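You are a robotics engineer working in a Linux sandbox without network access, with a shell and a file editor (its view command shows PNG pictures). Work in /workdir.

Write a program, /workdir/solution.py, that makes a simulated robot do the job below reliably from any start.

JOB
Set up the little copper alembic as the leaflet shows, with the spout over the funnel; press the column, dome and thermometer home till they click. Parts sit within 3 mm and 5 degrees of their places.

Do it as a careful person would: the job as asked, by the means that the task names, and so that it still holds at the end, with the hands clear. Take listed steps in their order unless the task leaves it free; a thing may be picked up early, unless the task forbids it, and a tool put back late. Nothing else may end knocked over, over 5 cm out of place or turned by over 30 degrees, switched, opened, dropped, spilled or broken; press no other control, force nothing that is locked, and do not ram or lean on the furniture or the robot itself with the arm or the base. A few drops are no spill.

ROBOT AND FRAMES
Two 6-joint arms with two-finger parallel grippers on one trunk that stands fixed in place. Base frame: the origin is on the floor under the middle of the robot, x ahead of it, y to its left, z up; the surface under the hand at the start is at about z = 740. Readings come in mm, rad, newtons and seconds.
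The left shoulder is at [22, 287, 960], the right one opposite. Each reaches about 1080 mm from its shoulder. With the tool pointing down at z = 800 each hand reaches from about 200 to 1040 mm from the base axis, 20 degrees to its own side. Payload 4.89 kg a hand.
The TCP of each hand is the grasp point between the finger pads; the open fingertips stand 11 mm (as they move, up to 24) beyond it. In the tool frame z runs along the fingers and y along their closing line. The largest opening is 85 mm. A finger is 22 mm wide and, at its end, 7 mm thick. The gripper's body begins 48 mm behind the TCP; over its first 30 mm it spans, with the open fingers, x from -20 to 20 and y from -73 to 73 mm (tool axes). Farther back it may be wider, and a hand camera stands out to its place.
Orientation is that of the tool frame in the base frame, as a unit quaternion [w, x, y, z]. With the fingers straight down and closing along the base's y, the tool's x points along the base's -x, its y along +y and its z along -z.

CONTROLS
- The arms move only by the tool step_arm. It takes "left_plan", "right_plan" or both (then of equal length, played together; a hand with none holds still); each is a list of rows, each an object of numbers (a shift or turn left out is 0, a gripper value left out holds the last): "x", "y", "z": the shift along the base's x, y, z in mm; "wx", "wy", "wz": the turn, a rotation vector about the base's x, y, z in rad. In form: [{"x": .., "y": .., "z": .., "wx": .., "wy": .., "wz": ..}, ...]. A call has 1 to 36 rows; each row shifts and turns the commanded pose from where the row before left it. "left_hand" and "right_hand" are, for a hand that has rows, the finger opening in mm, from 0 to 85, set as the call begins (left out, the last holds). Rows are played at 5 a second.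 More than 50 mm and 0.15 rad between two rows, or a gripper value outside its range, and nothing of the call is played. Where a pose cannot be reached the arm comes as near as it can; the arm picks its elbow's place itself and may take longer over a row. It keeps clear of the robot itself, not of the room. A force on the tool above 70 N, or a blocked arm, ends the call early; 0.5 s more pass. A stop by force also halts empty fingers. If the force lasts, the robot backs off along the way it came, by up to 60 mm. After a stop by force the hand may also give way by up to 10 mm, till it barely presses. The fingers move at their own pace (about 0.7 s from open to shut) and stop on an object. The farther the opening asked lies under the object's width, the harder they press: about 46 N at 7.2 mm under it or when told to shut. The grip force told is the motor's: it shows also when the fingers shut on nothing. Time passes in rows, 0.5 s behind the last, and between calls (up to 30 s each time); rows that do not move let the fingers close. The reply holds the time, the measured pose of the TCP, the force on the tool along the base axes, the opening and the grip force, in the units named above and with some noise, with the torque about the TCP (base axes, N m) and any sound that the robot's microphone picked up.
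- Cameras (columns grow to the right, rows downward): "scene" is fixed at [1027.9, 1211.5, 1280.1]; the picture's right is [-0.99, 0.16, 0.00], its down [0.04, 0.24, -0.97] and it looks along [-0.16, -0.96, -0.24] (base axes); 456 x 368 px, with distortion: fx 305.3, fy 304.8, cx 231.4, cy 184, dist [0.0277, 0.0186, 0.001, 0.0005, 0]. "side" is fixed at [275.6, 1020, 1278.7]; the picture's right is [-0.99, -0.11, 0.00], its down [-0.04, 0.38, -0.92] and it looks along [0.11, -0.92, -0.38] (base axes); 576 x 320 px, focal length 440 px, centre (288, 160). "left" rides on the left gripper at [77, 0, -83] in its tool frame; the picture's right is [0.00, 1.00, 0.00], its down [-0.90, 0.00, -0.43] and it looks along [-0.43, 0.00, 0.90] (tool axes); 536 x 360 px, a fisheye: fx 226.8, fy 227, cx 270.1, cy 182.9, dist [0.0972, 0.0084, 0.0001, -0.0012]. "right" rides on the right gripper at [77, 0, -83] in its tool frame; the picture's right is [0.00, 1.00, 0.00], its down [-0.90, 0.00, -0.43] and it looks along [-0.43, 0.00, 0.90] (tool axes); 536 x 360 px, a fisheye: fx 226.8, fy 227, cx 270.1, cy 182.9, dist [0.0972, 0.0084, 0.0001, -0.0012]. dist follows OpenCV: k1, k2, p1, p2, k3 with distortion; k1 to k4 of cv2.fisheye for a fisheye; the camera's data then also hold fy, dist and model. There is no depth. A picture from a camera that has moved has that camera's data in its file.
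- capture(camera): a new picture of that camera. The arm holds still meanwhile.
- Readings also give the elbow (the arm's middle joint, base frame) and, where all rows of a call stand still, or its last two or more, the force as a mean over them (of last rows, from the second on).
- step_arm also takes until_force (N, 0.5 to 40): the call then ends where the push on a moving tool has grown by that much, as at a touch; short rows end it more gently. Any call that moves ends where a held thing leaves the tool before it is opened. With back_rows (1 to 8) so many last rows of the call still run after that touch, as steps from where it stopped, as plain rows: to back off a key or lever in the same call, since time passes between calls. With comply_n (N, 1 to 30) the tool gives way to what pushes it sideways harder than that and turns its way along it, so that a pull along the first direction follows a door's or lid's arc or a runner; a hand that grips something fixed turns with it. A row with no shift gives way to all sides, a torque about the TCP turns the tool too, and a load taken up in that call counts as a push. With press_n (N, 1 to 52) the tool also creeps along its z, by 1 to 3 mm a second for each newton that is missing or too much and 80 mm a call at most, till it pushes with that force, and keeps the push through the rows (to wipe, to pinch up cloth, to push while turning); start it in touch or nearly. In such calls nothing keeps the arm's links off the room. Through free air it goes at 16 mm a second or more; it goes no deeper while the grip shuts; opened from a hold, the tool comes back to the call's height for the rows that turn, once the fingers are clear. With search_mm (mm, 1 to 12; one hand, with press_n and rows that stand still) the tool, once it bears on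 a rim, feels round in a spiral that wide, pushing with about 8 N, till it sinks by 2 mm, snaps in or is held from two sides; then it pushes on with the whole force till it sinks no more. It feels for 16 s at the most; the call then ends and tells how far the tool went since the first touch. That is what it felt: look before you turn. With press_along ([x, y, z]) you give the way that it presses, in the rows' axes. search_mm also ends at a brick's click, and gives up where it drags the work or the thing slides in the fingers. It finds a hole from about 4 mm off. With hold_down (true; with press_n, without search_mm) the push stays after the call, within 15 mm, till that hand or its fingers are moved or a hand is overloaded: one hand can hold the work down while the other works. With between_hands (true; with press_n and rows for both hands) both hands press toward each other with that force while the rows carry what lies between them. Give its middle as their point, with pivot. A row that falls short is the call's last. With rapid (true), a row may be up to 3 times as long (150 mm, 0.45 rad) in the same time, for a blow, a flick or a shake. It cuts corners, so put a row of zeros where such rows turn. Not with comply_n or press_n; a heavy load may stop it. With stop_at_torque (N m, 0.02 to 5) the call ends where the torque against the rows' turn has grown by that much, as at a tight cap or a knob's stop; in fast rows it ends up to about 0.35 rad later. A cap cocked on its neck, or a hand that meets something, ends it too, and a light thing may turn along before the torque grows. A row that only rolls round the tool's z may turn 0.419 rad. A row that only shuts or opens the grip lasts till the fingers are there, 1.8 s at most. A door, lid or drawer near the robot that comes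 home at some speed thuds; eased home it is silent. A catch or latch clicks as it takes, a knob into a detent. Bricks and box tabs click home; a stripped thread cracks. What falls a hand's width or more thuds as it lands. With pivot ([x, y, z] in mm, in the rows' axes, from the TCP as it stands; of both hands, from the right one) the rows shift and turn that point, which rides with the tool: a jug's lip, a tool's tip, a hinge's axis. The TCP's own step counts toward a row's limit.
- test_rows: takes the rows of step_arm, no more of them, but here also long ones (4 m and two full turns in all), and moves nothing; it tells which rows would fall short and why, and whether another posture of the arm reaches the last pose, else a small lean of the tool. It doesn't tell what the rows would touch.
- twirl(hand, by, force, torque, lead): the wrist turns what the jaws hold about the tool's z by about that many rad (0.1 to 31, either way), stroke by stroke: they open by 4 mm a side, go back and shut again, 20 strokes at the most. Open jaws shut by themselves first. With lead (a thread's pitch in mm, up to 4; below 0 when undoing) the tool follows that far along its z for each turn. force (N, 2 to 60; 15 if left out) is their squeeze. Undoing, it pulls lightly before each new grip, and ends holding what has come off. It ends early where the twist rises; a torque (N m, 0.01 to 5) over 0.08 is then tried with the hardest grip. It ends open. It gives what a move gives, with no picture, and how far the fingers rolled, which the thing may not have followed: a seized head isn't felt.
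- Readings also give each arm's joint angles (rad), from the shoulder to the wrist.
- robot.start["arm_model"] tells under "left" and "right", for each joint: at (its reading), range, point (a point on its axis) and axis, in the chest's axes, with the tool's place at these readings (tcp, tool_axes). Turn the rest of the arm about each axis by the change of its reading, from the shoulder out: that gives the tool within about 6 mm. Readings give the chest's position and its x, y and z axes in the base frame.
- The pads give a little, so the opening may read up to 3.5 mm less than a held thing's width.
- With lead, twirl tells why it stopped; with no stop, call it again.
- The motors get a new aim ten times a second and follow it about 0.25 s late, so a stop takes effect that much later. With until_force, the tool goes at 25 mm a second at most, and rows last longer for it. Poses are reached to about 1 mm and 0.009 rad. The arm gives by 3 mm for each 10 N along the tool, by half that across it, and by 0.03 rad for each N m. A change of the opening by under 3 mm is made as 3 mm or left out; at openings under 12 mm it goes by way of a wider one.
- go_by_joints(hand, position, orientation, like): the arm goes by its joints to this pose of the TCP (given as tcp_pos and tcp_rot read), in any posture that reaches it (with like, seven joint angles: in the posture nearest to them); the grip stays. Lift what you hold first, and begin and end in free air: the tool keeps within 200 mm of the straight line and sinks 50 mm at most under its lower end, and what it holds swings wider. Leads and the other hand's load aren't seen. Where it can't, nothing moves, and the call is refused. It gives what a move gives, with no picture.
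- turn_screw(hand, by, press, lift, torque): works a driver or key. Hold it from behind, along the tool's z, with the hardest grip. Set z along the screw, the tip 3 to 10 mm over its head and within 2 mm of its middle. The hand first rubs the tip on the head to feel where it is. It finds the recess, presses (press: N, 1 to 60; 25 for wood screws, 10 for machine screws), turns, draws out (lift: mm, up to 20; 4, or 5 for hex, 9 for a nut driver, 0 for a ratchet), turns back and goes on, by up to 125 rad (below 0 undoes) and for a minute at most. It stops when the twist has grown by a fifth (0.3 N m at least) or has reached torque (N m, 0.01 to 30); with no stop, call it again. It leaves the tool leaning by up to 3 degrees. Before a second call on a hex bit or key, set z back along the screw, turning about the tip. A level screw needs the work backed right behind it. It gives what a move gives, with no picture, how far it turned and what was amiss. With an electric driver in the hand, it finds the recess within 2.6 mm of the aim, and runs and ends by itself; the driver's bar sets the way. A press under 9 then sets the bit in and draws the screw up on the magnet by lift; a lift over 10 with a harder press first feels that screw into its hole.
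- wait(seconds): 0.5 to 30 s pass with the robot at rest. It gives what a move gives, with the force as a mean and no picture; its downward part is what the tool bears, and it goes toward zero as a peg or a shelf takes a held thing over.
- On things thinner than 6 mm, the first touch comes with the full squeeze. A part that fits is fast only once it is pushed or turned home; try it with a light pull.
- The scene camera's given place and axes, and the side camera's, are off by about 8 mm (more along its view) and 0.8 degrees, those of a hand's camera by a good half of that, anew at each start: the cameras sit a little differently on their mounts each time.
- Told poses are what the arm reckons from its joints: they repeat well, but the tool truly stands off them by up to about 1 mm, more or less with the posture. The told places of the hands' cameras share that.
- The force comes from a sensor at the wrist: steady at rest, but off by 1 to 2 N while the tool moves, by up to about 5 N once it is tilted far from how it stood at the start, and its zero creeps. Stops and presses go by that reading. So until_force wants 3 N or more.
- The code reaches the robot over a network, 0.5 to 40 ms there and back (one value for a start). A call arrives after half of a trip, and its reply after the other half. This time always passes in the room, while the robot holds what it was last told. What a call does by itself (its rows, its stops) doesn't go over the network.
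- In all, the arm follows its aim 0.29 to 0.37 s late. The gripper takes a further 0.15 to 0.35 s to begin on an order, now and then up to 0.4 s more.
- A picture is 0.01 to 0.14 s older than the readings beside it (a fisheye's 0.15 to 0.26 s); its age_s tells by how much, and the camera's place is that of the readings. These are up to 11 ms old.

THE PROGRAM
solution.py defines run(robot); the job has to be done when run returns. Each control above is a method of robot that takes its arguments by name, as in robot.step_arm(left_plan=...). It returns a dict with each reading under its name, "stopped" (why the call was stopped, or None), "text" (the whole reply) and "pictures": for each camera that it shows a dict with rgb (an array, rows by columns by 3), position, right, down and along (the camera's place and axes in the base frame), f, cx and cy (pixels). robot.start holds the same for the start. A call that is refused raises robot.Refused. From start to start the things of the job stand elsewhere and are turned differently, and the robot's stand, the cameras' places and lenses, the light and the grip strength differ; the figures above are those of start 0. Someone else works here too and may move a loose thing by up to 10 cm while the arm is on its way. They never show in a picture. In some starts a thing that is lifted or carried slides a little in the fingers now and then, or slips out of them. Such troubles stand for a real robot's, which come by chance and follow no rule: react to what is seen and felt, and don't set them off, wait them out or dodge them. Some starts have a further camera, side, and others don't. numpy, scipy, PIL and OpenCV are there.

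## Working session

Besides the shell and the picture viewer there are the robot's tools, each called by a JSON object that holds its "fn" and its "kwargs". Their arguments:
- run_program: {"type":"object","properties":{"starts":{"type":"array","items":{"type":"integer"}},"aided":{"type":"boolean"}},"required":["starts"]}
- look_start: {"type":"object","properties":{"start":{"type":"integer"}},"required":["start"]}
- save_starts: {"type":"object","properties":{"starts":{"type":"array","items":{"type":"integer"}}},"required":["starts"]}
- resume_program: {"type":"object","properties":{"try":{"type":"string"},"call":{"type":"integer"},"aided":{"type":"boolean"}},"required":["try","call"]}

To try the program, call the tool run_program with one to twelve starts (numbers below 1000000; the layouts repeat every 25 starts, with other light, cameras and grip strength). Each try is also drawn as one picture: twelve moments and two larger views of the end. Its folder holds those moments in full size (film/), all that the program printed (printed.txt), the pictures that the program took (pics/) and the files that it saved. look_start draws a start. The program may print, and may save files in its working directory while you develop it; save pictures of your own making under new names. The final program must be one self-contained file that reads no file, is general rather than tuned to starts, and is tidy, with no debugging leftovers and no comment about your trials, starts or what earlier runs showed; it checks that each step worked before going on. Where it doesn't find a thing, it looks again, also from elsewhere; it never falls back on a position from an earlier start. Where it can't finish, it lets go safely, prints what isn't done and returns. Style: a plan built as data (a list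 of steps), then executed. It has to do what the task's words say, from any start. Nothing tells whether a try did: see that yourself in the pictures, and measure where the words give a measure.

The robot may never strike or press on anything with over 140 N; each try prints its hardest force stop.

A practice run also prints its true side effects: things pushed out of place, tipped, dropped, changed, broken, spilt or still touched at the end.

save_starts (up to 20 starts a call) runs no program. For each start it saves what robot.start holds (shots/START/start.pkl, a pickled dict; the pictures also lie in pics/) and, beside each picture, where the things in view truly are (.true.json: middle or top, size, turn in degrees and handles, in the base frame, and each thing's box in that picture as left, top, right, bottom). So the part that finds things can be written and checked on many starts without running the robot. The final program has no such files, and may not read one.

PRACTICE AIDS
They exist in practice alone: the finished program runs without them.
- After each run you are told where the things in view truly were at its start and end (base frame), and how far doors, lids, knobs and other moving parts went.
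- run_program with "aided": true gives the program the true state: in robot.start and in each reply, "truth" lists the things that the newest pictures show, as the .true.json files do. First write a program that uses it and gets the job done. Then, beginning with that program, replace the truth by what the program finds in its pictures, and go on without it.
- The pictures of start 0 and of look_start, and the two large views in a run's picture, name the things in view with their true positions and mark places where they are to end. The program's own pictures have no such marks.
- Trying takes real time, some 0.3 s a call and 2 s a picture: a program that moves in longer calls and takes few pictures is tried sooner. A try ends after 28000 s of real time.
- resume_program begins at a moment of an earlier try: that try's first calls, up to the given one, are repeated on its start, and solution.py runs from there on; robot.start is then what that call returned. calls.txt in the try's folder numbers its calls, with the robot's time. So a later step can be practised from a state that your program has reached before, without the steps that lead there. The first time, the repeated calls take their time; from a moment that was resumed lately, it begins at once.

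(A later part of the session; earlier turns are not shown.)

```bash
cd /workdir; ls; ls src tmp runs
```

```text
dev.py
e1.py
e2.py
e3.py
e4.py
e5.py
pics
runs
shots
solution.py
src
start0
tmp
tools.py
xk.py
xlib.py
runs:
003_start0
004_start0
005_start8
006_start33
007_start25

src:
a_geom.py
b_solid.py

tmp:
a.png
b.png
cal.py
cal006tcp.pkl
cal006told.pkl
dry.py
env.py
v0.py
```

```bash
cd /workdir; cat src/a_geom.py src/b_solid.py tmp/v0.py dev.py tools.py
```

```text
import itertools
from dataclasses import dataclass, field

import cv2
import numpy as np
from scipy.spatial.transform import Rotation

# ---------------------------------------------------------------- poses

EX, EY, UP = np.eye(3)


def unit(v):
    return v / (np.linalg.norm(v, axis=-1, keepdims=True) + 1e-12)


def pose(position=(0, 0, 0), rotation=np.eye(3)):
    T = np.eye(4)
    T[:3, :3], T[:3, 3] = rotation, position
    return T


def turn(axis, degrees):
    return pose(rotation=Rotation.from_rotvec(np.radians(degrees) * np.asarray(axis, float)).as_matrix())


def inv(T):
    return pose(-T[:3, :3].T @ T[:3, 3], T[:3, :3].T)


def apply(T, points):
    return np.asarray(points, float) @ T[:3, :3].T + T[:3, 3]


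def shifted(T, shift):
    return pose(shift) @ T


def nudged(T, step, about):
    """T turned by the rotation vector step[3:] about a point, then shifted by step[:3]."""
    return pose(about + step[:3], Rotation.from_rotvec(step[3:]).as_matrix()) @ pose(-about) @ T


def difference(T, origin):
    """The shift and rotation vector that lead from origin to T."""
    return np.r_[T[:3, 3] - origin[:3, 3], Rotation.from_matrix(T[:3, :3] @ origin[:3, :3].T).as_rotvec()]


def swing(a, b):
    """The shortest turn that takes direction a to direction b."""
    axis = np.cross(a, b)
    return turn(unit(axis) if np.linalg.norm(axis) > 1e-9 else unit(np.cross(a, [.6, .8, .1])), angle(a, b))


def angle(a, b):
    return np.degrees(np.arccos(np.clip(unit(np.asarray(a, float)) @ unit(np.asarray(b, float)), -1, 1)))


def heading(T):
    return np.degrees(np.arctan2(T[1, 0], T[0, 0]))


def wrapped(degrees):
    return (degrees + 180) % 360 - 180


# ---------------------------------------------------------------- shapes


class Lathe:
    """A surface of revolution about z. The (radius, height) profile has the material on its left."""

    def __init__(self, profile, frame=np.eye(4), rims=True):
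        self.profile, self.frame, self.back, self.rims = np.array(profile, float), frame, inv(frame), rims
        self.start, self.run = self.profile[:-1], np.diff(self.profile, axis=0)
        self.length = np.linalg.norm(self.run, axis=1)
        self.normal = np.c_[self.run[:, 1], -self.run[:, 0]] / self.length[:, None]
        self.creased = np.sum(self.normal[1:] * self.normal[:-1], axis=1) < 0.6

    def outline(self, eye, spacing):
        """Points, tangents and weights of the silhouettes and creases for an eye; hidden ones included."""
        eye = apply(self.back, eye)
        far, bearing = np.hypot(*eye[:2]) + 1e-9, np.arctan2(eye[1], eye[0])
        lean = np.sum(self.normal * ([0, eye[2]] - self.start), axis=1)
        slope = self.normal[:, 0] * far
        flank = np.flatnonzero(np.abs(lean) < np.abs(slope))
        which, share = spread(np.maximum(np.round(self.length[flank] / spacing), 1).astype(int))
        face = np.tile(flank[which], 2)
        theta = np.repeat([1, -1], len(which)) * np.arccos(-lean[face] / slope[face])
        rz = self.start[face] + np.tile(share, 2)[:, None] * self.run[face]
        along = np.c_[self.run[face] / self.length[face, None], np.zeros(len(face))]
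        weight = np.minimum(self.length[face] / spacing, 1)
        if self.rims:
            face, share = spread(np.ceil(2 * np.pi * self.profile[1:-1, 0] / spacing).astype(int))
            around = 2 * np.pi * share
            front = [slope[f] * np.cos(around) + lean[f] > 0 for f in (face, face + 1)]
            border = front[0] != front[1]
            keep = border | (front[0] & self.creased[face])
            theta, rz = np.r_[theta, around[keep]], np.r_[rz, self.profile[face[keep] + 1]]
            along = np.r_[along, np.tile([0, 0, 1.], (keep.sum(), 1))]
            weight = np.r_[weight, np.where(border[keep], 1, 0.35)]
        c, s = np.cos(theta + bearing), np.sin(theta + bearing)
        tangent = np.c_[along[:, 0] * c - along[:, 2] * s, along[:, 0] * s + along[:, 2] * c, along[:, 1]]
        return apply(self.frame, np.c_[rz[:, 0] * c, rz[:, 0] * s, rz[:, 1]]), tangent @ self.frame[:3, :3].T, weight

    def hides(self, points, eye):
        p = apply(self.back, points)
        v = unit(apply(self.back, eye) - p)
        dr, dz = self.run[:, 0], np.where(self.run[:, 1] == 0, 1e-3, self.run[:, 1])
        g, h = self.start[:, 0] * dz + dr * (p[:, 2:] - self.start[:, 1]), dr * v[:, 2:]
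        a = dz ** 2 * (1 - v[:, 2:] ** 2) - h ** 2 + 1e-15
        b = dz ** 2 * np.sum(p[:, :2] * v[:, :2], axis=1, keepdims=True) - g * h
        c = dz ** 2 * np.sum(p[:, :2] ** 2, axis=1, keepdims=True) - g ** 2
        square = b * b - a * c
        root, hit = np.sqrt(np.maximum(square, 0)), False
        for t in ((root - b) / a, (-root - b) / a):
            share = (p[:, 2:] + t * v[:, 2:] - self.start[:, 1]) / dz
            hit = hit | ((square > 0) & (t > 0.8) & (share >= 0) & (share <= 1))
        return hit.any(axis=1)

    def skin(self, spacing):
        """Points spread over the surface."""
        face, share = spread(np.ceil(self.length / spacing).astype(int))
        rz = np.r_[self.start[face] + share[:, None] * self.run[face], self.profile]
        ring, share = spread(np.maximum(np.ceil(2 * np.pi * rz[:, 0] / spacing), 1).astype(int))
        around = 2 * np.pi * share
        return apply(self.frame, np.c_[rz[ring, 0] * np.cos(around), rz[ring, 0] * np.sin(around), rz[ring, 1]])


class Block:
    """A box between two corners; its outline is that of its top."""

    def __init__(self, low, high, frame=np.eye(4)):
        self.low, self.high = np.minimum(low, high).astype(float), np.maximum(low, high).astype(float)
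        self.frame, self.back = frame, inv(frame)

    def outline(self, eye, spacing):
        (x0, y0, _), (x1, y1, z) = self.low, self.high
        corners = np.array([[x0, y0, z], [x1, y0, z], [x1, y1, z], [x0, y1, z], [x0, y0, z]])
        run = np.diff(corners, axis=0)
        side, share = spread(np.ceil(np.linalg.norm(run, axis=1) / spacing).astype(int))
        points = corners[side] + share[:, None] * run[side]
        return apply(self.frame, points), unit(run[side]) @ self.frame[:3, :3].T, np.ones(len(side))

    def hides(self, points, eye):
        p = apply(self.back, points)
        v = apply(self.back, eye) - p + 1e-9
        t0, t1 = (self.low - p) / v, (self.high - p) / v
        return np.maximum(np.minimum(t0, t1).max(axis=1), 0.005) < np.minimum(np.maximum(t0, t1).min(axis=1), 1)

    def distance(self, points):
        d = np.abs(apply(self.back, points) - (self.low + self.high) / 2) - (self.high - self.low) / 2
        return np.linalg.norm(np.maximum(d, 0), axis=-1) + np.minimum(d.max(axis=-1), 0)


def spread(counts):
    """For items cut into so many pieces each: every piece's item, and its middle as a share of that item."""
    item = np.repeat(np.arange(len(counts)), counts)
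    return item, (np.arange(len(item)) - (np.cumsum(counts) - counts)[item] + 0.5) / counts[item]


def tube(radius, *path):
    path = np.array(path, float)
    return [Lathe([(radius, 0), (radius, np.linalg.norm(b - a))], pose(a) @ swing(UP, b - a), rims=False)
            for a, b in zip(path, path[1:])]


def hidden(points, eye, things):
    """Which points the things, each (shapes, pose), hide from the eye."""
    result = np.zeros(len(points), bool)
    for shapes, T in things:
        back = inv(T)
        local, local_eye = apply(back, points), apply(back, eye)
        for shape in shapes:
            result |= shape.hides(local, local_eye)
    return result

class View:
    def __init__(self, picture, mount=np.zeros(6)):
        self.rgb = np.asarray(picture["rgb"], np.float32)
        self.told = pose(picture["position"], Rotation.from_matrix(np.array([picture[k] for k in ("right", "down", "along")]).T).as_matrix())
        self.focal = np.array([picture["f"], picture["fy"]]); self.centre = np.array([picture["cx"], picture["cy"]]); self.dist = picture["dist"]
        self.remount(mount); self.blockers=[]
    def remount(self, mount):
        self.pose = self.told @ nudged(np.eye(4), mount, np.zeros(3)); self.eye=self.pose[:3,3]
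    def project(self, points):
        p = (points - self.eye) @ self.pose[:3, :3]
        r = np.hypot(p[..., 0], p[..., 1]) + 1e-9
        t = np.minimum(np.arctan2(r, p[..., 2]), 1.5); s, k = t * t, self.dist
        return self.centre + self.focal * p[..., :2] * (t * (1 + s * (k[0] + s * (k[1] + s * (k[2] + s * k[3])))) / r)[..., None]
    def inside(self, uv):
        h, w = self.rgb.shape[:2]
        return (uv > 3).all(axis=-1) & (uv < [w - 4, h - 4]).all(axis=-1) & (np.linalg.norm(uv - self.centre, axis=-1) < 0.5 * w)
    def edges(self, uv, normal, reach, warm=False):
        d = np.arange(-np.ceil(3.3*reach) - 2, np.ceil(3.3*reach) + 2.1) * 0.75
        line = uv[:, None] + d[:, None] * normal[:, None]
        side = normal[:, None, ::-1] * [0.9, -0.9]
        colour = sum(cv2.remap(self.rgb, (line + k * side).astype(np.float32), None, cv2.INTER_LINEAR, borderMode=cv2.BORDER_REPLICATE) for k in (-1, 0, 1)) / 3
        g = np.linalg.norm(colour[:, 2:] - colour[:, :-2], axis=2)
        a, b, c = g[:, :-2], g[:, 1:-1], g[:, 2:]
        peak = (b > a) & (b >= c)
        offset = d[2:-2] + 0.375 * np.where(peak, (a - c) / (a - 2 * b + c - 1e-6), 0)
        contrast = b / (colour[:, 2:-2].mean(axis=2) + 40)
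        strength = peak * contrast**2 / (contrast**2 + 0.15**2)
        if warm:
            w = (colour[..., 0] - colour[..., 2]) / (colour[..., 0] + colour[..., 2] + 10)
            strength = strength * (w[:, :-4] - w[:, 4:] > 0.02)
        share = strength * np.exp(-0.5 * (offset / reach) ** 2)
        total = share.sum(axis=1)
        return (share * offset).sum(axis=1) / (total + 1e-6), total / (total + 0.2)
def trace(shapes,T,view,spacing,others=()):
    eye=apply(inv(T),view.eye)
    P,Tn,W=(np.concatenate(a) for a in zip(*(s.outline(eye,spacing) for s in shapes)))
    P,Tn=apply(T,P),Tn@T[:3,:3].T
    uv=view.project(P); k=view.inside(uv); P,Tn,W,uv=P[k],Tn[k],W[k],uv[k]
    k=~hidden(P,view.eye,[(shapes,T),*others,*view.blockers]); P,Tn,W,uv=P[k],Tn[k],W[k],uv[k]
    t=unit(view.project(P+0.1*Tn)-uv)
    return P,uv,t[:,::-1]*[1,-1],W
def tip(gap): return 11+57*(np.sqrt(1-(0.643-(85-gap)/114)**2)-0.766)
def fingers(gap):
    t=tip(gap); L=[Block((-21,-75,-100),(21,75,-46))]
    for s in(1,-1):
        L+=[Block((-12.5,s*(gap/2-1),t+1.5),(12.5,s*(gap/2+14),t-40)),Block((-20,s*(gap/2-6),t-36),(20,s*(gap/2+38),-50))]
    return L
import sys; sys.path.insert(0,'/workdir')
from tools import *
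for f in ('src/a_geom.py','src/b_solid.py','tmp/v0.py'): exec(open('/workdir/'+f).read())
def tool(p,h=None):
    h=h or p['cam']; return pose(p['read'][h+'_tcp_pos'],qmat(p['read'][h+'_tcp_rot']))
def mkview(p,mount=np.zeros(6)):
    v=View(p,mount); v.hand=p['cam']; v.tag=p['tag']; v.pic=p
    if 'left_tcp_pos' in p['read']:
        v.blockers=[(fingers(p['read'][h+'_finger_gap']),tool(p,h)) for h in('left','right')]
    return v
def draw(v,uv,box=None,n=420,extra=None,gamma=.7):
    if box is None:
        c=(uv.min(0)+uv.max(0))/2; r=(uv.max(0)-uv.min(0)).max()/2*1.15+4
    else: c,r=np.array(box[:2]),box[2]
    s=n/(2*r); M=np.array([[s,0,n/2-s*c[0]],[0,s,n/2-s*c[1]]])
    im=cv2.warpAffine(v.rgb,M,(n,n),flags=cv2.INTER_CUBIC); im=(255*np.clip(im/255,0,1)**gamma).astype(np.uint8)
    for U,col in((uv,(0,255,0)),(extra,(255,0,255))):
        if U is not None:
            for q in U@M[:,:2].T+M[:,2]: cv2.circle(im,(int(q[0]*8),int(q[1]*8)),7,col,-1,cv2.LINE_AA,3)
    return im
RC=Rotation.from_rotvec(np.radians([-19.98,-19.98,88.38])).as_matrix()
def views006():
    x=pickle.load(open('/workdir/tmp/cal006tcp.pkl','rb')); V=[]
    for p in shots('006'):
        v=mkview(p); v.told[:3,3]=tool(p)[:3,3]+v.told[:3,:3]@RC.T@[77,0,-83]; v.remount(x[:6] if v.hand=='left' else x[6:12]); V.append(v)
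    return V
def aspic(v): return dict(v.pic,position=v.eye,right=v.pose[:3,0],down=v.pose[:3,1],along=v.pose[:3,2])
def planeview(v,o,a,w,h,s,gamma=.7):
    "vertical plane through o (bottom middle) along a"
    o=np.array(o,float); im=warp(aspic(v),o+[0,0,h/2-10],a,[0,0,-1.],w,h,s); im=(255*(im/255.)**gamma).astype(np.uint8)
    for x in range(-int(w/2)//10*10+10,int(w/2),10):
        for z in range(0,h-10,10): cv2.circle(im,(int((x+w/2)*s),int((h-10-z)*s)),1,(0,255,255) if x%50 and z%50 else (255,0,0),-1)
    return im
import pickle, json, glob, numpy as np, cv2
def load(n): return pickle.load(open(f'/workdir/shots/{n}/start.pkl','rb'))
def truth(n):
    d={}
    for f in glob.glob(f'/workdir/shots/{n}/pics/*.true.json'):
        for t in json.load(open(f))['things']: d[t['name']]=t
    return d
def up(im,k): return cv2.resize(im,None,fx=k,fy=k,interpolation=cv2.INTER_CUBIC)
def save(name,rgb): cv2.imwrite('/workdir/tmp/'+name+'.png',np.ascontiguousarray(rgb[...,::-1]) if rgb.ndim==3 else rgb)
def sheet(ims,cols):
    h=max(i.shape[0] for i in ims); w=max(i.shape[1] for i in ims)
    rows=(len(ims)+cols-1)//cols
    o=np.zeros((rows*h,cols*w,3),np.uint8)
    for k,i in enumerate(ims):
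        if i.ndim==2: i=np.dstack([i]*3)
        o[k//cols*h:k//cols*h+i.shape[0],k%cols*w:k%cols*w+i.shape[1]]=i
    return o
from scipy.spatial.transform import Rotation as Rot
def shots(run): return pickle.load(open(glob.glob(f'/workdir/runs/{run}*/shots.pkl')[0],'rb'))
def project(pic,P):
    d=np.asarray(P,float)-pic['position']
    x,y,z=d@pic['right'],d@pic['down'],d@pic['along']
    r=np.hypot(x,y)+1e-9; th=np.arctan2(r,z); k=pic['dist']; t2=th*th
    td=th*(1+t2*(k[0]+t2*(k[1]+t2*(k[2]+t2*k[3]))))
    return np.stack([pic['cx']+pic['f']*td*x/r,pic['cy']+pic['fy']*td*y/r],-1)
def warp(pic,o,a,b,w,h,s):
    u,v=np.meshgrid((np.arange(int(w*s))+.5)/s-w/2,(np.arange(int(h*s))+.5)/s-h/2)
    uv=project(pic,np.asarray(o)+u[...,None]*np.asarray(a)+v[...,None]*np.asarray(b)).astype(np.float32)
    return cv2.remap(pic['rgb'],uv[...,0],uv[...,1],cv2.INTER_CUBIC)
def proj_any(pic,P):
    if pic.get('model')=='fisheye': return project(pic,P)
    d=np.asarray(P,float)-pic['position']
    z=d@pic['along']; x,y=d@pic['right']/z,d@pic['down']/z
    if 'dist' in pic:
        k=pic['dist']; r2=x*x+y*y; g=1+k[0]*r2+k[1]*r2*r2; x,y=x*g,y*g
    o=np.stack([pic['cx']+pic['f']*x,pic['cy']+pic.get('fy',pic['f'])*y],-1)
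    o[z<10]=np.nan
    return o
def rz(a): return Rot.from_euler('z',a,degrees=True).as_matrix()
def board(n):
    t=truth(n)['alembic work board']; return np.array(t['centre'][:2]+[0]),rz(t['yaw']+90)
def line(im,pic,a,b,k,col=(255,0,255)):
    P=np.linspace(a,b,30); uv=proj_any(pic,P); uv=uv[np.isfinite(uv).all(1)]
    uv=uv[(abs(uv)<3000).all(1)]
    if len(uv)>1: cv2.polylines(im,[np.round(((uv+.5)*k-.5)*8).astype(np.int32)],False,col,1,cv2.LINE_AA,3)
def qmat(q): return Rot.from_quat([q[1],q[2],q[3],q[0]]).as_matrix()
def gridview(p,foot,w,h,s,z0=-10,gain=1.0,gamma=0.7):
    "view onto the vertical plane through foot, ticks every 10mm"
    foot=np.array(foot,float); d=foot-p['position']; d[2]=0; d/=np.linalg.norm(d); a=np.cross(d,[0,0,1.]); b=np.array([0,0,-1.])
    im=warp(p,foot+[0,0,z0+h/2],a,b,w,h,s); im=(255*np.clip(gain*im/255.,0,1)**gamma).astype(np.uint8)
    for x in range(-int(w/2)//10*10+10,int(w/2),10):
        for z in range(z0//10*10+10,z0+h,10):
            cv2.circle(im,(int((x+w/2)*s),int((z0+h-z)*s)),1,(0,255,255) if x and z%50 else (255,0,0),-1)
    return im
```

```bash
cd /workdir; cat xlib.py xk.py e5.py tmp/cal.py
```

```text
import numpy as np, pickle
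from scipy.spatial.transform import Rotation as Rot
def qmat(q): return Rot.from_quat([q[1],q[2],q[3],q[0]]).as_matrix()
def rz(a): return Rot.from_euler('z',a,degrees=True).as_matrix()
def ry(a): return Rot.from_euler('y',a,degrees=True).as_matrix()
def rx(a): return Rot.from_euler('x',a,degrees=True).as_matrix()
DOWN=np.diag([-1.,1,-1])
CAM=np.array([77.,0,-83])
class X:
    def __init__(s,robot):
        s.r=robot; s.last=robot.start; s.shots=[]
    def pose(s,h): return np.array(s.last[h+'_tcp_pos'],float),qmat(s.last[h+'_tcp_rot'])
    def rows(s,h,p,R,step=45,astep=0.14):
        p0,R0=s.pose(h); d=np.array(p,float)-p0; w=Rot.from_matrix(R@R0.T).as_rotvec()
        n=int(max(1,np.ceil(np.linalg.norm(d)/step),np.ceil(np.linalg.norm(w)/astep)))
        return [dict(zip(('x','y','z','wx','wy','wz'),map(float,np.r_[d,w]/n)))]*n
    def call(s,h,rows,grip=None,say=False,**k):
        a={h+'_plan':rows}
        if grip is not None: a[h+'_hand']=float(grip)
        s.last=s.r.step_arm(**a,**k)
        if say or s.last['stopped']: s.say(h)
        return s.last
    def say(s,h,t=''):
        l=s.last
        print(t,h,'t',l['clock'],'p',l[h+'_tcp_pos'],'F',l[h+'_wrist_force'],'T',l[h+'_wrist_torque'],'gap',l[h+'_finger_gap'],l[h+'_gripper_force'],'stop',l['stopped'],{k:v for k,v in l.items() if k not in s.r.start and k!='truth' and 'allow' not in k and 'stop' not in k and 'mean' not in k})
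    def go(s,h,p,R=None,grip=None,step=45,astep=0.14,**k):
        if R is None: R=s.pose(h)[1]
        rows=s.rows(h,p,R,step,astep)
        while rows:
            s.call(h,rows[:36],grip,**k); rows=rows[36:]
            if s.last['stopped']: break
        p1,R1=s.pose(h)
        return p1-np.array(p), Rot.from_matrix(R1@R.T).as_rotvec()
    def shot(s,h,tag=''):
        r=s.r.capture(camera=h); pic=dict(r['pictures'][h]); pic['tag']=tag; pic['cam']=h
        pic['read']={k:v for k,v in r.items() if k not in('pictures',)}
        s.shots.append(pic); return pic
    def dump(s): pickle.dump(s.shots,open('shots.pkl','wb'))
def ik(h,p,R):
    M=np.diag([1,-1. if h=='left' else 1,1]); p=M@p; R=M@R@M
    a=R[:,2]; W=p-242*a-np.array([60,-420,960.])
    q0=np.arctan2(W[1],W[0])-np.arcsin(134/np.hypot(W[0],W[1]))
    u=np.array([np.cos(q0),np.sin(q0),0]); n=np.array([-u[1],u[0],0])
    q5=np.arccos(a@n); phi=np.arctan2(-a@u,-a[2]); d=np.cos(phi)*u-np.sin(phi)*np.array([0,0,1.])
    w=W-100*d; s,z=w@u,w[2]; q3=np.arccos((s*s+z*z-425**2-392**2)/(2*425*392))
    q1=np.arctan2(s,z)-np.arctan2(392*np.sin(q3),425+392*np.cos(q3))
    q6=np.arctan2(np.cross(-d,R[:,0])@a,-d@R[:,0])
    return np.array([q0,q1,q3,q1+q3-phi,q5,q6])
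def fk(h,q):
    q0,q1,q3,q4,q5,q6=q; Z=np.array([0,0,1.]); u=np.array([np.cos(q0),np.sin(q0),0]); n=np.array([-u[1],u[0],0]); phi=q1+q3-q4
    d=np.cos(phi)*u-np.sin(phi)*Z; a=np.cos(q5)*n+np.sin(q5)*(-np.cos(phi)*Z-np.sin(phi)*u)
    p=np.array([60,-420,960.])+134*n+425*(np.sin(q1)*u+np.cos(q1)*Z)+392*(np.sin(q1+q3)*u+np.cos(q1+q3)*Z)+100*d+242*a
    x=-d*np.cos(q6)+np.cross(a,-d)*np.sin(q6); R=np.array([x,np.cross(a,x),a]).T
    M=np.diag([1,-1. if h=='left' else 1,1]); return M@p,M@R@M
def goj(s,h,p,R,grip=None):
    p=np.array(p,float); p0,R0=s.pose(h); qa,qb=ik(h,p0,R0),ik(h,p,R)
    assert np.isfinite(qb).all(),(h,p)
    for n in range(1,200):
        P=[fk(h,q) for q in np.linspace(qa,qb,n+1)]
        D=np.array([np.r_[b[0]-a[0],Rot.from_matrix(b[1]@a[1].T).as_rotvec()] for a,b in zip(P,P[1:])])
        if np.linalg.norm(D[:,:3],axis=1).max()<45 and np.linalg.norm(D[:,3:],axis=1).max()<.14: break
    rows=[dict(zip(('x','y','z','wx','wy','wz'),map(float,d))) for d in D]+[{},{}]
    while rows:
        s.call(h,rows[:36],grip); rows=rows[36:]
        if s.last['stopped']: break
    if np.linalg.norm(s.pose(h)[0]-p)>4: print('SHORT',h,p,s.pose(h)[0],np.round(qb,2),s.last['text'][-300:])
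X.goj=goj
def shot(s,h,tag=''):
    r=s.r.capture(camera=h); pic=dict(r['pictures'][h]); pic['tag']=tag; pic['cam']=h; pic['read']={k:v for k,v in s.last.items() if k not in('pictures','text','arm_model')}
    if 'truth' in r: pic['truth']=r['truth']
    s.shots.append(pic); return pic
X.shot=shot
G=[('iron trivet','left',0,9,170),('still pot','left',4,72,170),('still thermometer','right',-14,32,100)]
def run(robot):
    x=X(robot)
    T={t['name']:t for t in robot.start['truth']}
    park={'left':[400,450,1100],'right':[380,-380,1100]}
    x.goj('left',park['left'],DOWN); x.goj('right',park['right'],DOWN)
    slab=np.array(T['stone slab']['centre'])+[15,0,10]
    for h in('left','right'):
        sg=1 if h=='right' else -1
        for yaw,tilt,d,dx,dy in ((0,25.6,230,0,0),(0,-10,260,0,0),(80*sg,0,240,0,0),(-80*sg,10,240,0,0),(150*sg,20,240,0,0),(0,10,220,0,130),(0,10,220,0,-130)):
            R=rz(yaw)@ry(tilt)@DOWN; look=R@np.array([-0.3,0,0.954]); p=slab+[dx,dy,0]-look*d-R@CAM
            x.goj(h,p,R); x.shot(h,'cal')
        if h=='right':
            for yaw,tilt in((-70,-20),(-40,-25),(-100,-10),(0,-25)):
                R=rz(yaw)@ry(tilt)@DOWN; p=np.array([500,-385,780])-R[:,2]*190-R@CAM
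                x.goj(h,p,R); x.shot(h,'cooler')
            x.goj(h,[450,-250,1000],DOWN)
            p=np.array([450,-250,1000.])
            for i in range(14):
                x.call(h,[{'x':.2,'z':-.2}]); print('fine',np.round(x.pose(h)[0]-p,1))
            for i in range(8):
                x.call(h,[{'x':-.3,'z':.3},{},{}]); print('back',np.round(x.pose(h)[0]-p,1))
        x.goj(h,park[h],DOWN)
    S=np.array([680,-20,1090.])
    def viewer(o,mid,dist,tilt=85,back=0):
        sg=1 if o=='right' else -1
        Rv=rz(40*sg)@ry(-tilt)@rz(90*sg)@DOWN
        return mid-Rv[:,2]*(dist+back)-Rv@CAM,Rv
    last=None
    for name,h,dz,w,dist in G:
        o='right' if h=='left' else 'left'; sg=1 if o=='right' else -1
        t=T[name]; c=np.array(t['centre']); top=t['foot_top_z'][1]; yaw=0
        if name=='coil cooler': c=c-20.5*np.array([np.cos(np.radians(t['yaw']-90)),np.sin(np.radians(t['yaw']-90)),0])
        g=np.array([c[0],c[1],top-dz])
        if name=='swan neck':
            for dd in(200,260):
                x.goj('left',*viewer('left',c+[0,0,60],dd,60)); x.shot('left','neck rest')
            x.goj('left',park['left'],DOWN)
            yaw=90; g=g+[0,35,0]
        if name=='iron trivet': g=g+[0,-41.5,0]
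        R=rz(yaw)@DOWN
        if h!=last:
            x.goj(o,park[o],DOWN); x.goj(h,park[h],DOWN); last=h
        x.goj(h,[g[0],g[1],990],R,grip=min(85,w+25)); x.go(h,g+[0,0,40],R); x.call(h,[{}]*2); x.shot(h,name+' before'); x.go(h,g,R,step=10); x.go(h,g,R)
        x.call(h,[{}]*6,grip=max(0,w-14)); x.say(h,name); x.shot(h,name+' shut')
        x.go(h,g+[0,0,30],R,step=10); x.go(h,[g[0],g[1],1010],R)
        if x.last[h+'_gripper_force']<5: x.call(h,[{}]*4,grip=85); continue
        x.goj(h,S,DOWN); x.say(h,' held'); x.shot(h,name+' own')
        mid=S+[0,0,t['centre'][2]-g[2]]
        x.goj(o,*viewer(o,mid,dist,back=60))
        for yw,dzv in ((40*sg,0),(40*sg,40),(30*sg,-50)):
            if name=='iron trivet': mid=S+[0,0,-31]+rz(yw)@[0,41.5,0]
            x.goj(h,S+[0,0,dzv],rz(yw)@DOWN)
            x.goj(o,*viewer(o,mid,dist)); x.shot(o,name); x.shot(h,name+' own')
            x.goj(o,*viewer(o,mid,dist,back=60))
        x.goj(o,park[o],DOWN)
        x.goj(h,[g[0],g[1],1010],R); x.go(h,g+[0,0,15],R); x.go(h,g+[0,0,0.5],R,step=5)
        x.call(h,[{}]*5,grip=min(85,w+20)); x.go(h,g+[0,0,30],R,step=10); x.go(h,[g[0],g[1],1010],R)
    x.dump()
import sys; sys.path.insert(0,'/workdir')
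from dev import *
from scipy.optimize import least_squares
np.set_printoptions(precision=2,suppress=True,linewidth=170)
S=shots('006')[:14]
def ring(x,y,ri,ro,h): return Lathe([(ri+.01,-.01),(ro-.01,-.01),(ro,0),(ro,h),(ri,h),(ri,0),(ri-.01,-.01)][1:],pose((x,y,0)))
def ring(x,y,ri,ro,h): return Lathe([(ro+1,0),(ro,0),(ro,h),(ri,h),(ri,0),(ri-1,0)],pose((x,y,0)))
def model(g):
    w,h=g[10],g[11]
    return [Block((-85,-150,-20),(85,150,0)),ring(g[0],g[1],g[2],g[2]+w,h),ring(g[0],g[1],g[3],g[3]+w,h),ring(g[4],g[5],g[6],g[6]+w,h),ring(g[7],g[8],g[9],g[9]+w,h)]
def circ(g,T,v):
    "fixed topology points"
    P=[];Tn=[];a=np.arange(48)*np.pi/24; c,s=np.cos(a),np.sin(a); w,h=g[10],g[11]
    for x,y,r in((g[0],g[1],g[2]),(g[0],g[1],g[3]),(g[4],g[5],g[6]),(g[7],g[8],g[9])):
        for rr,z in((r,0),(r+g[16],h),(r+w+g[17],h),(r+w,0)):
            P.append(np.c_[x+rr*c,y+rr*s,z+0*c]); Tn.append(np.c_[-s,c,0*c])
    p,t,_=Block((-85,-150,-20),(85,150,0)).outline(None,6); p=p+np.c_[(abs(p[:,0])==85)*np.sign(p[:,0])*g[14],(abs(p[:,1])==150)*np.sign(p[:,1])*g[15],0*p[:,0]]; P.append(p); Tn.append(t)
    return apply(T,np.concatenate(P)),np.concatenate(Tn)@T[:3,:3].T
def keep(g,T,v):
    P,Tn=circ(g,T,v); uv=v.project(P); t=unit(v.project(P+.1*Tn)-uv); n=t[:,::-1]*[1,-1]
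    k=v.inside(uv)&~hidden(P,v.eye,v.blockers)
    U=uv[:768].reshape(4,4,48,2); N=n[:768].reshape(4,4,48,2); d=np.sum((U-U[:,:1])*N[:,:1],-1)
    k[:768]&=((d==d.max(1,keepdims=True))|(d==d.min(1,keepdims=True))).ravel()
    n[:768]*=np.where(d==d.max(1,keepdims=True),1,-1).reshape(-1,1); n[768:]*=np.sign(np.sum(n[768:]*(v.project(P[768:]+.01*(P[768:]-T[:3,3]))-uv[768:]),1))[:,None]
    return k,uv,n
MODE=sys.argv[1]; FS=float(sys.argv[2])
V=[mkview(p) for p in S]
if MODE=='tcp':
    for v in V: v.told[:3,3]=tool(v.pic)[:3,3]+v.told[:3,:3]@Rotation.from_rotvec(np.radians([-19.98,-19.98,88.38])).as_matrix().T@[77,0,-83]
g=np.array([15,70,45.5,23.3,30,-85,31.5,-40,-85,23.5,3,8.,0,0,0,0,0,0]); x=np.r_[np.zeros(12),475,-100,770,0,g]
def unpack(x):
    for v in V: v.remount(x[:6] if v.hand=='left' else x[6:12])
    for v in V: v.focal=np.array([226.8,227])*(1+x[28+(v.hand=='left')]*.01*FS)
    return pose(x[12:15])@turn(UP,x[15]),x[16:]
for it,reach in enumerate([8,8,6,6,4,4,3,3,3,2,2,2,2,1.4,1.4,1.4,1,1,1,1,.7,.7,.7]):
    T,g=unpack(x); M=[]
    for v in V:
        k,uv,n=keep(g,T,v)
        if reach>4: k[:768]=False
        o,s=v.edges(uv[k],n[k],reach,True); M.append((k,uv[k]+o[:,None]*n[k],n[k],s))
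    def res(x,split=False):
        T,g=unpack(x); r=[np.sum((v.project(circ(g,T,v)[0][k])-e)*n,1)*np.sqrt(s) for v,(k,e,n,s) in zip(V,M)]
        return r if split else np.concatenate(r+[(x-x0)*np.r_[[1e-2]*16,[1e-2 if reach<2.5 else 1e2]*18]])
    x0=x.copy(); x=least_squares(res,x,loss='cauchy',f_scale=reach,x_scale='jac',max_nfev=8).x
print(x[:3],np.degrees(x[3:6]),x[6:9],np.degrees(x[9:12]),x[12:16]); print(x[16:]); print(np.array([np.median(abs(r)) for r in res(x,True)]))
T,g=unpack(x)
for v,(k,e,n,s) in zip(V,M):
    P=circ(g,T,v)[0][k]
    f=least_squares(lambda d:np.sum((v.project(P+d)-e)*n,1)*s,np.zeros(3),loss='cauchy',f_scale=.4)
    print(v.hand,f.x,np.median(abs(f.fun)).round(2), v.told[:3,3]-apply(tool(v.pic),[77,0,-83]))
pickle.dump(x,open(f'tmp/cal006{MODE}.pkl','wb'))
save('a',sheet([draw(v,uv[k],box=(*v.project(apply(T,[15,70,4])),60),n=500) for v in(V[1],V[9],V[5]) for k,uv,n in[keep(g,T,v)]],3))
```

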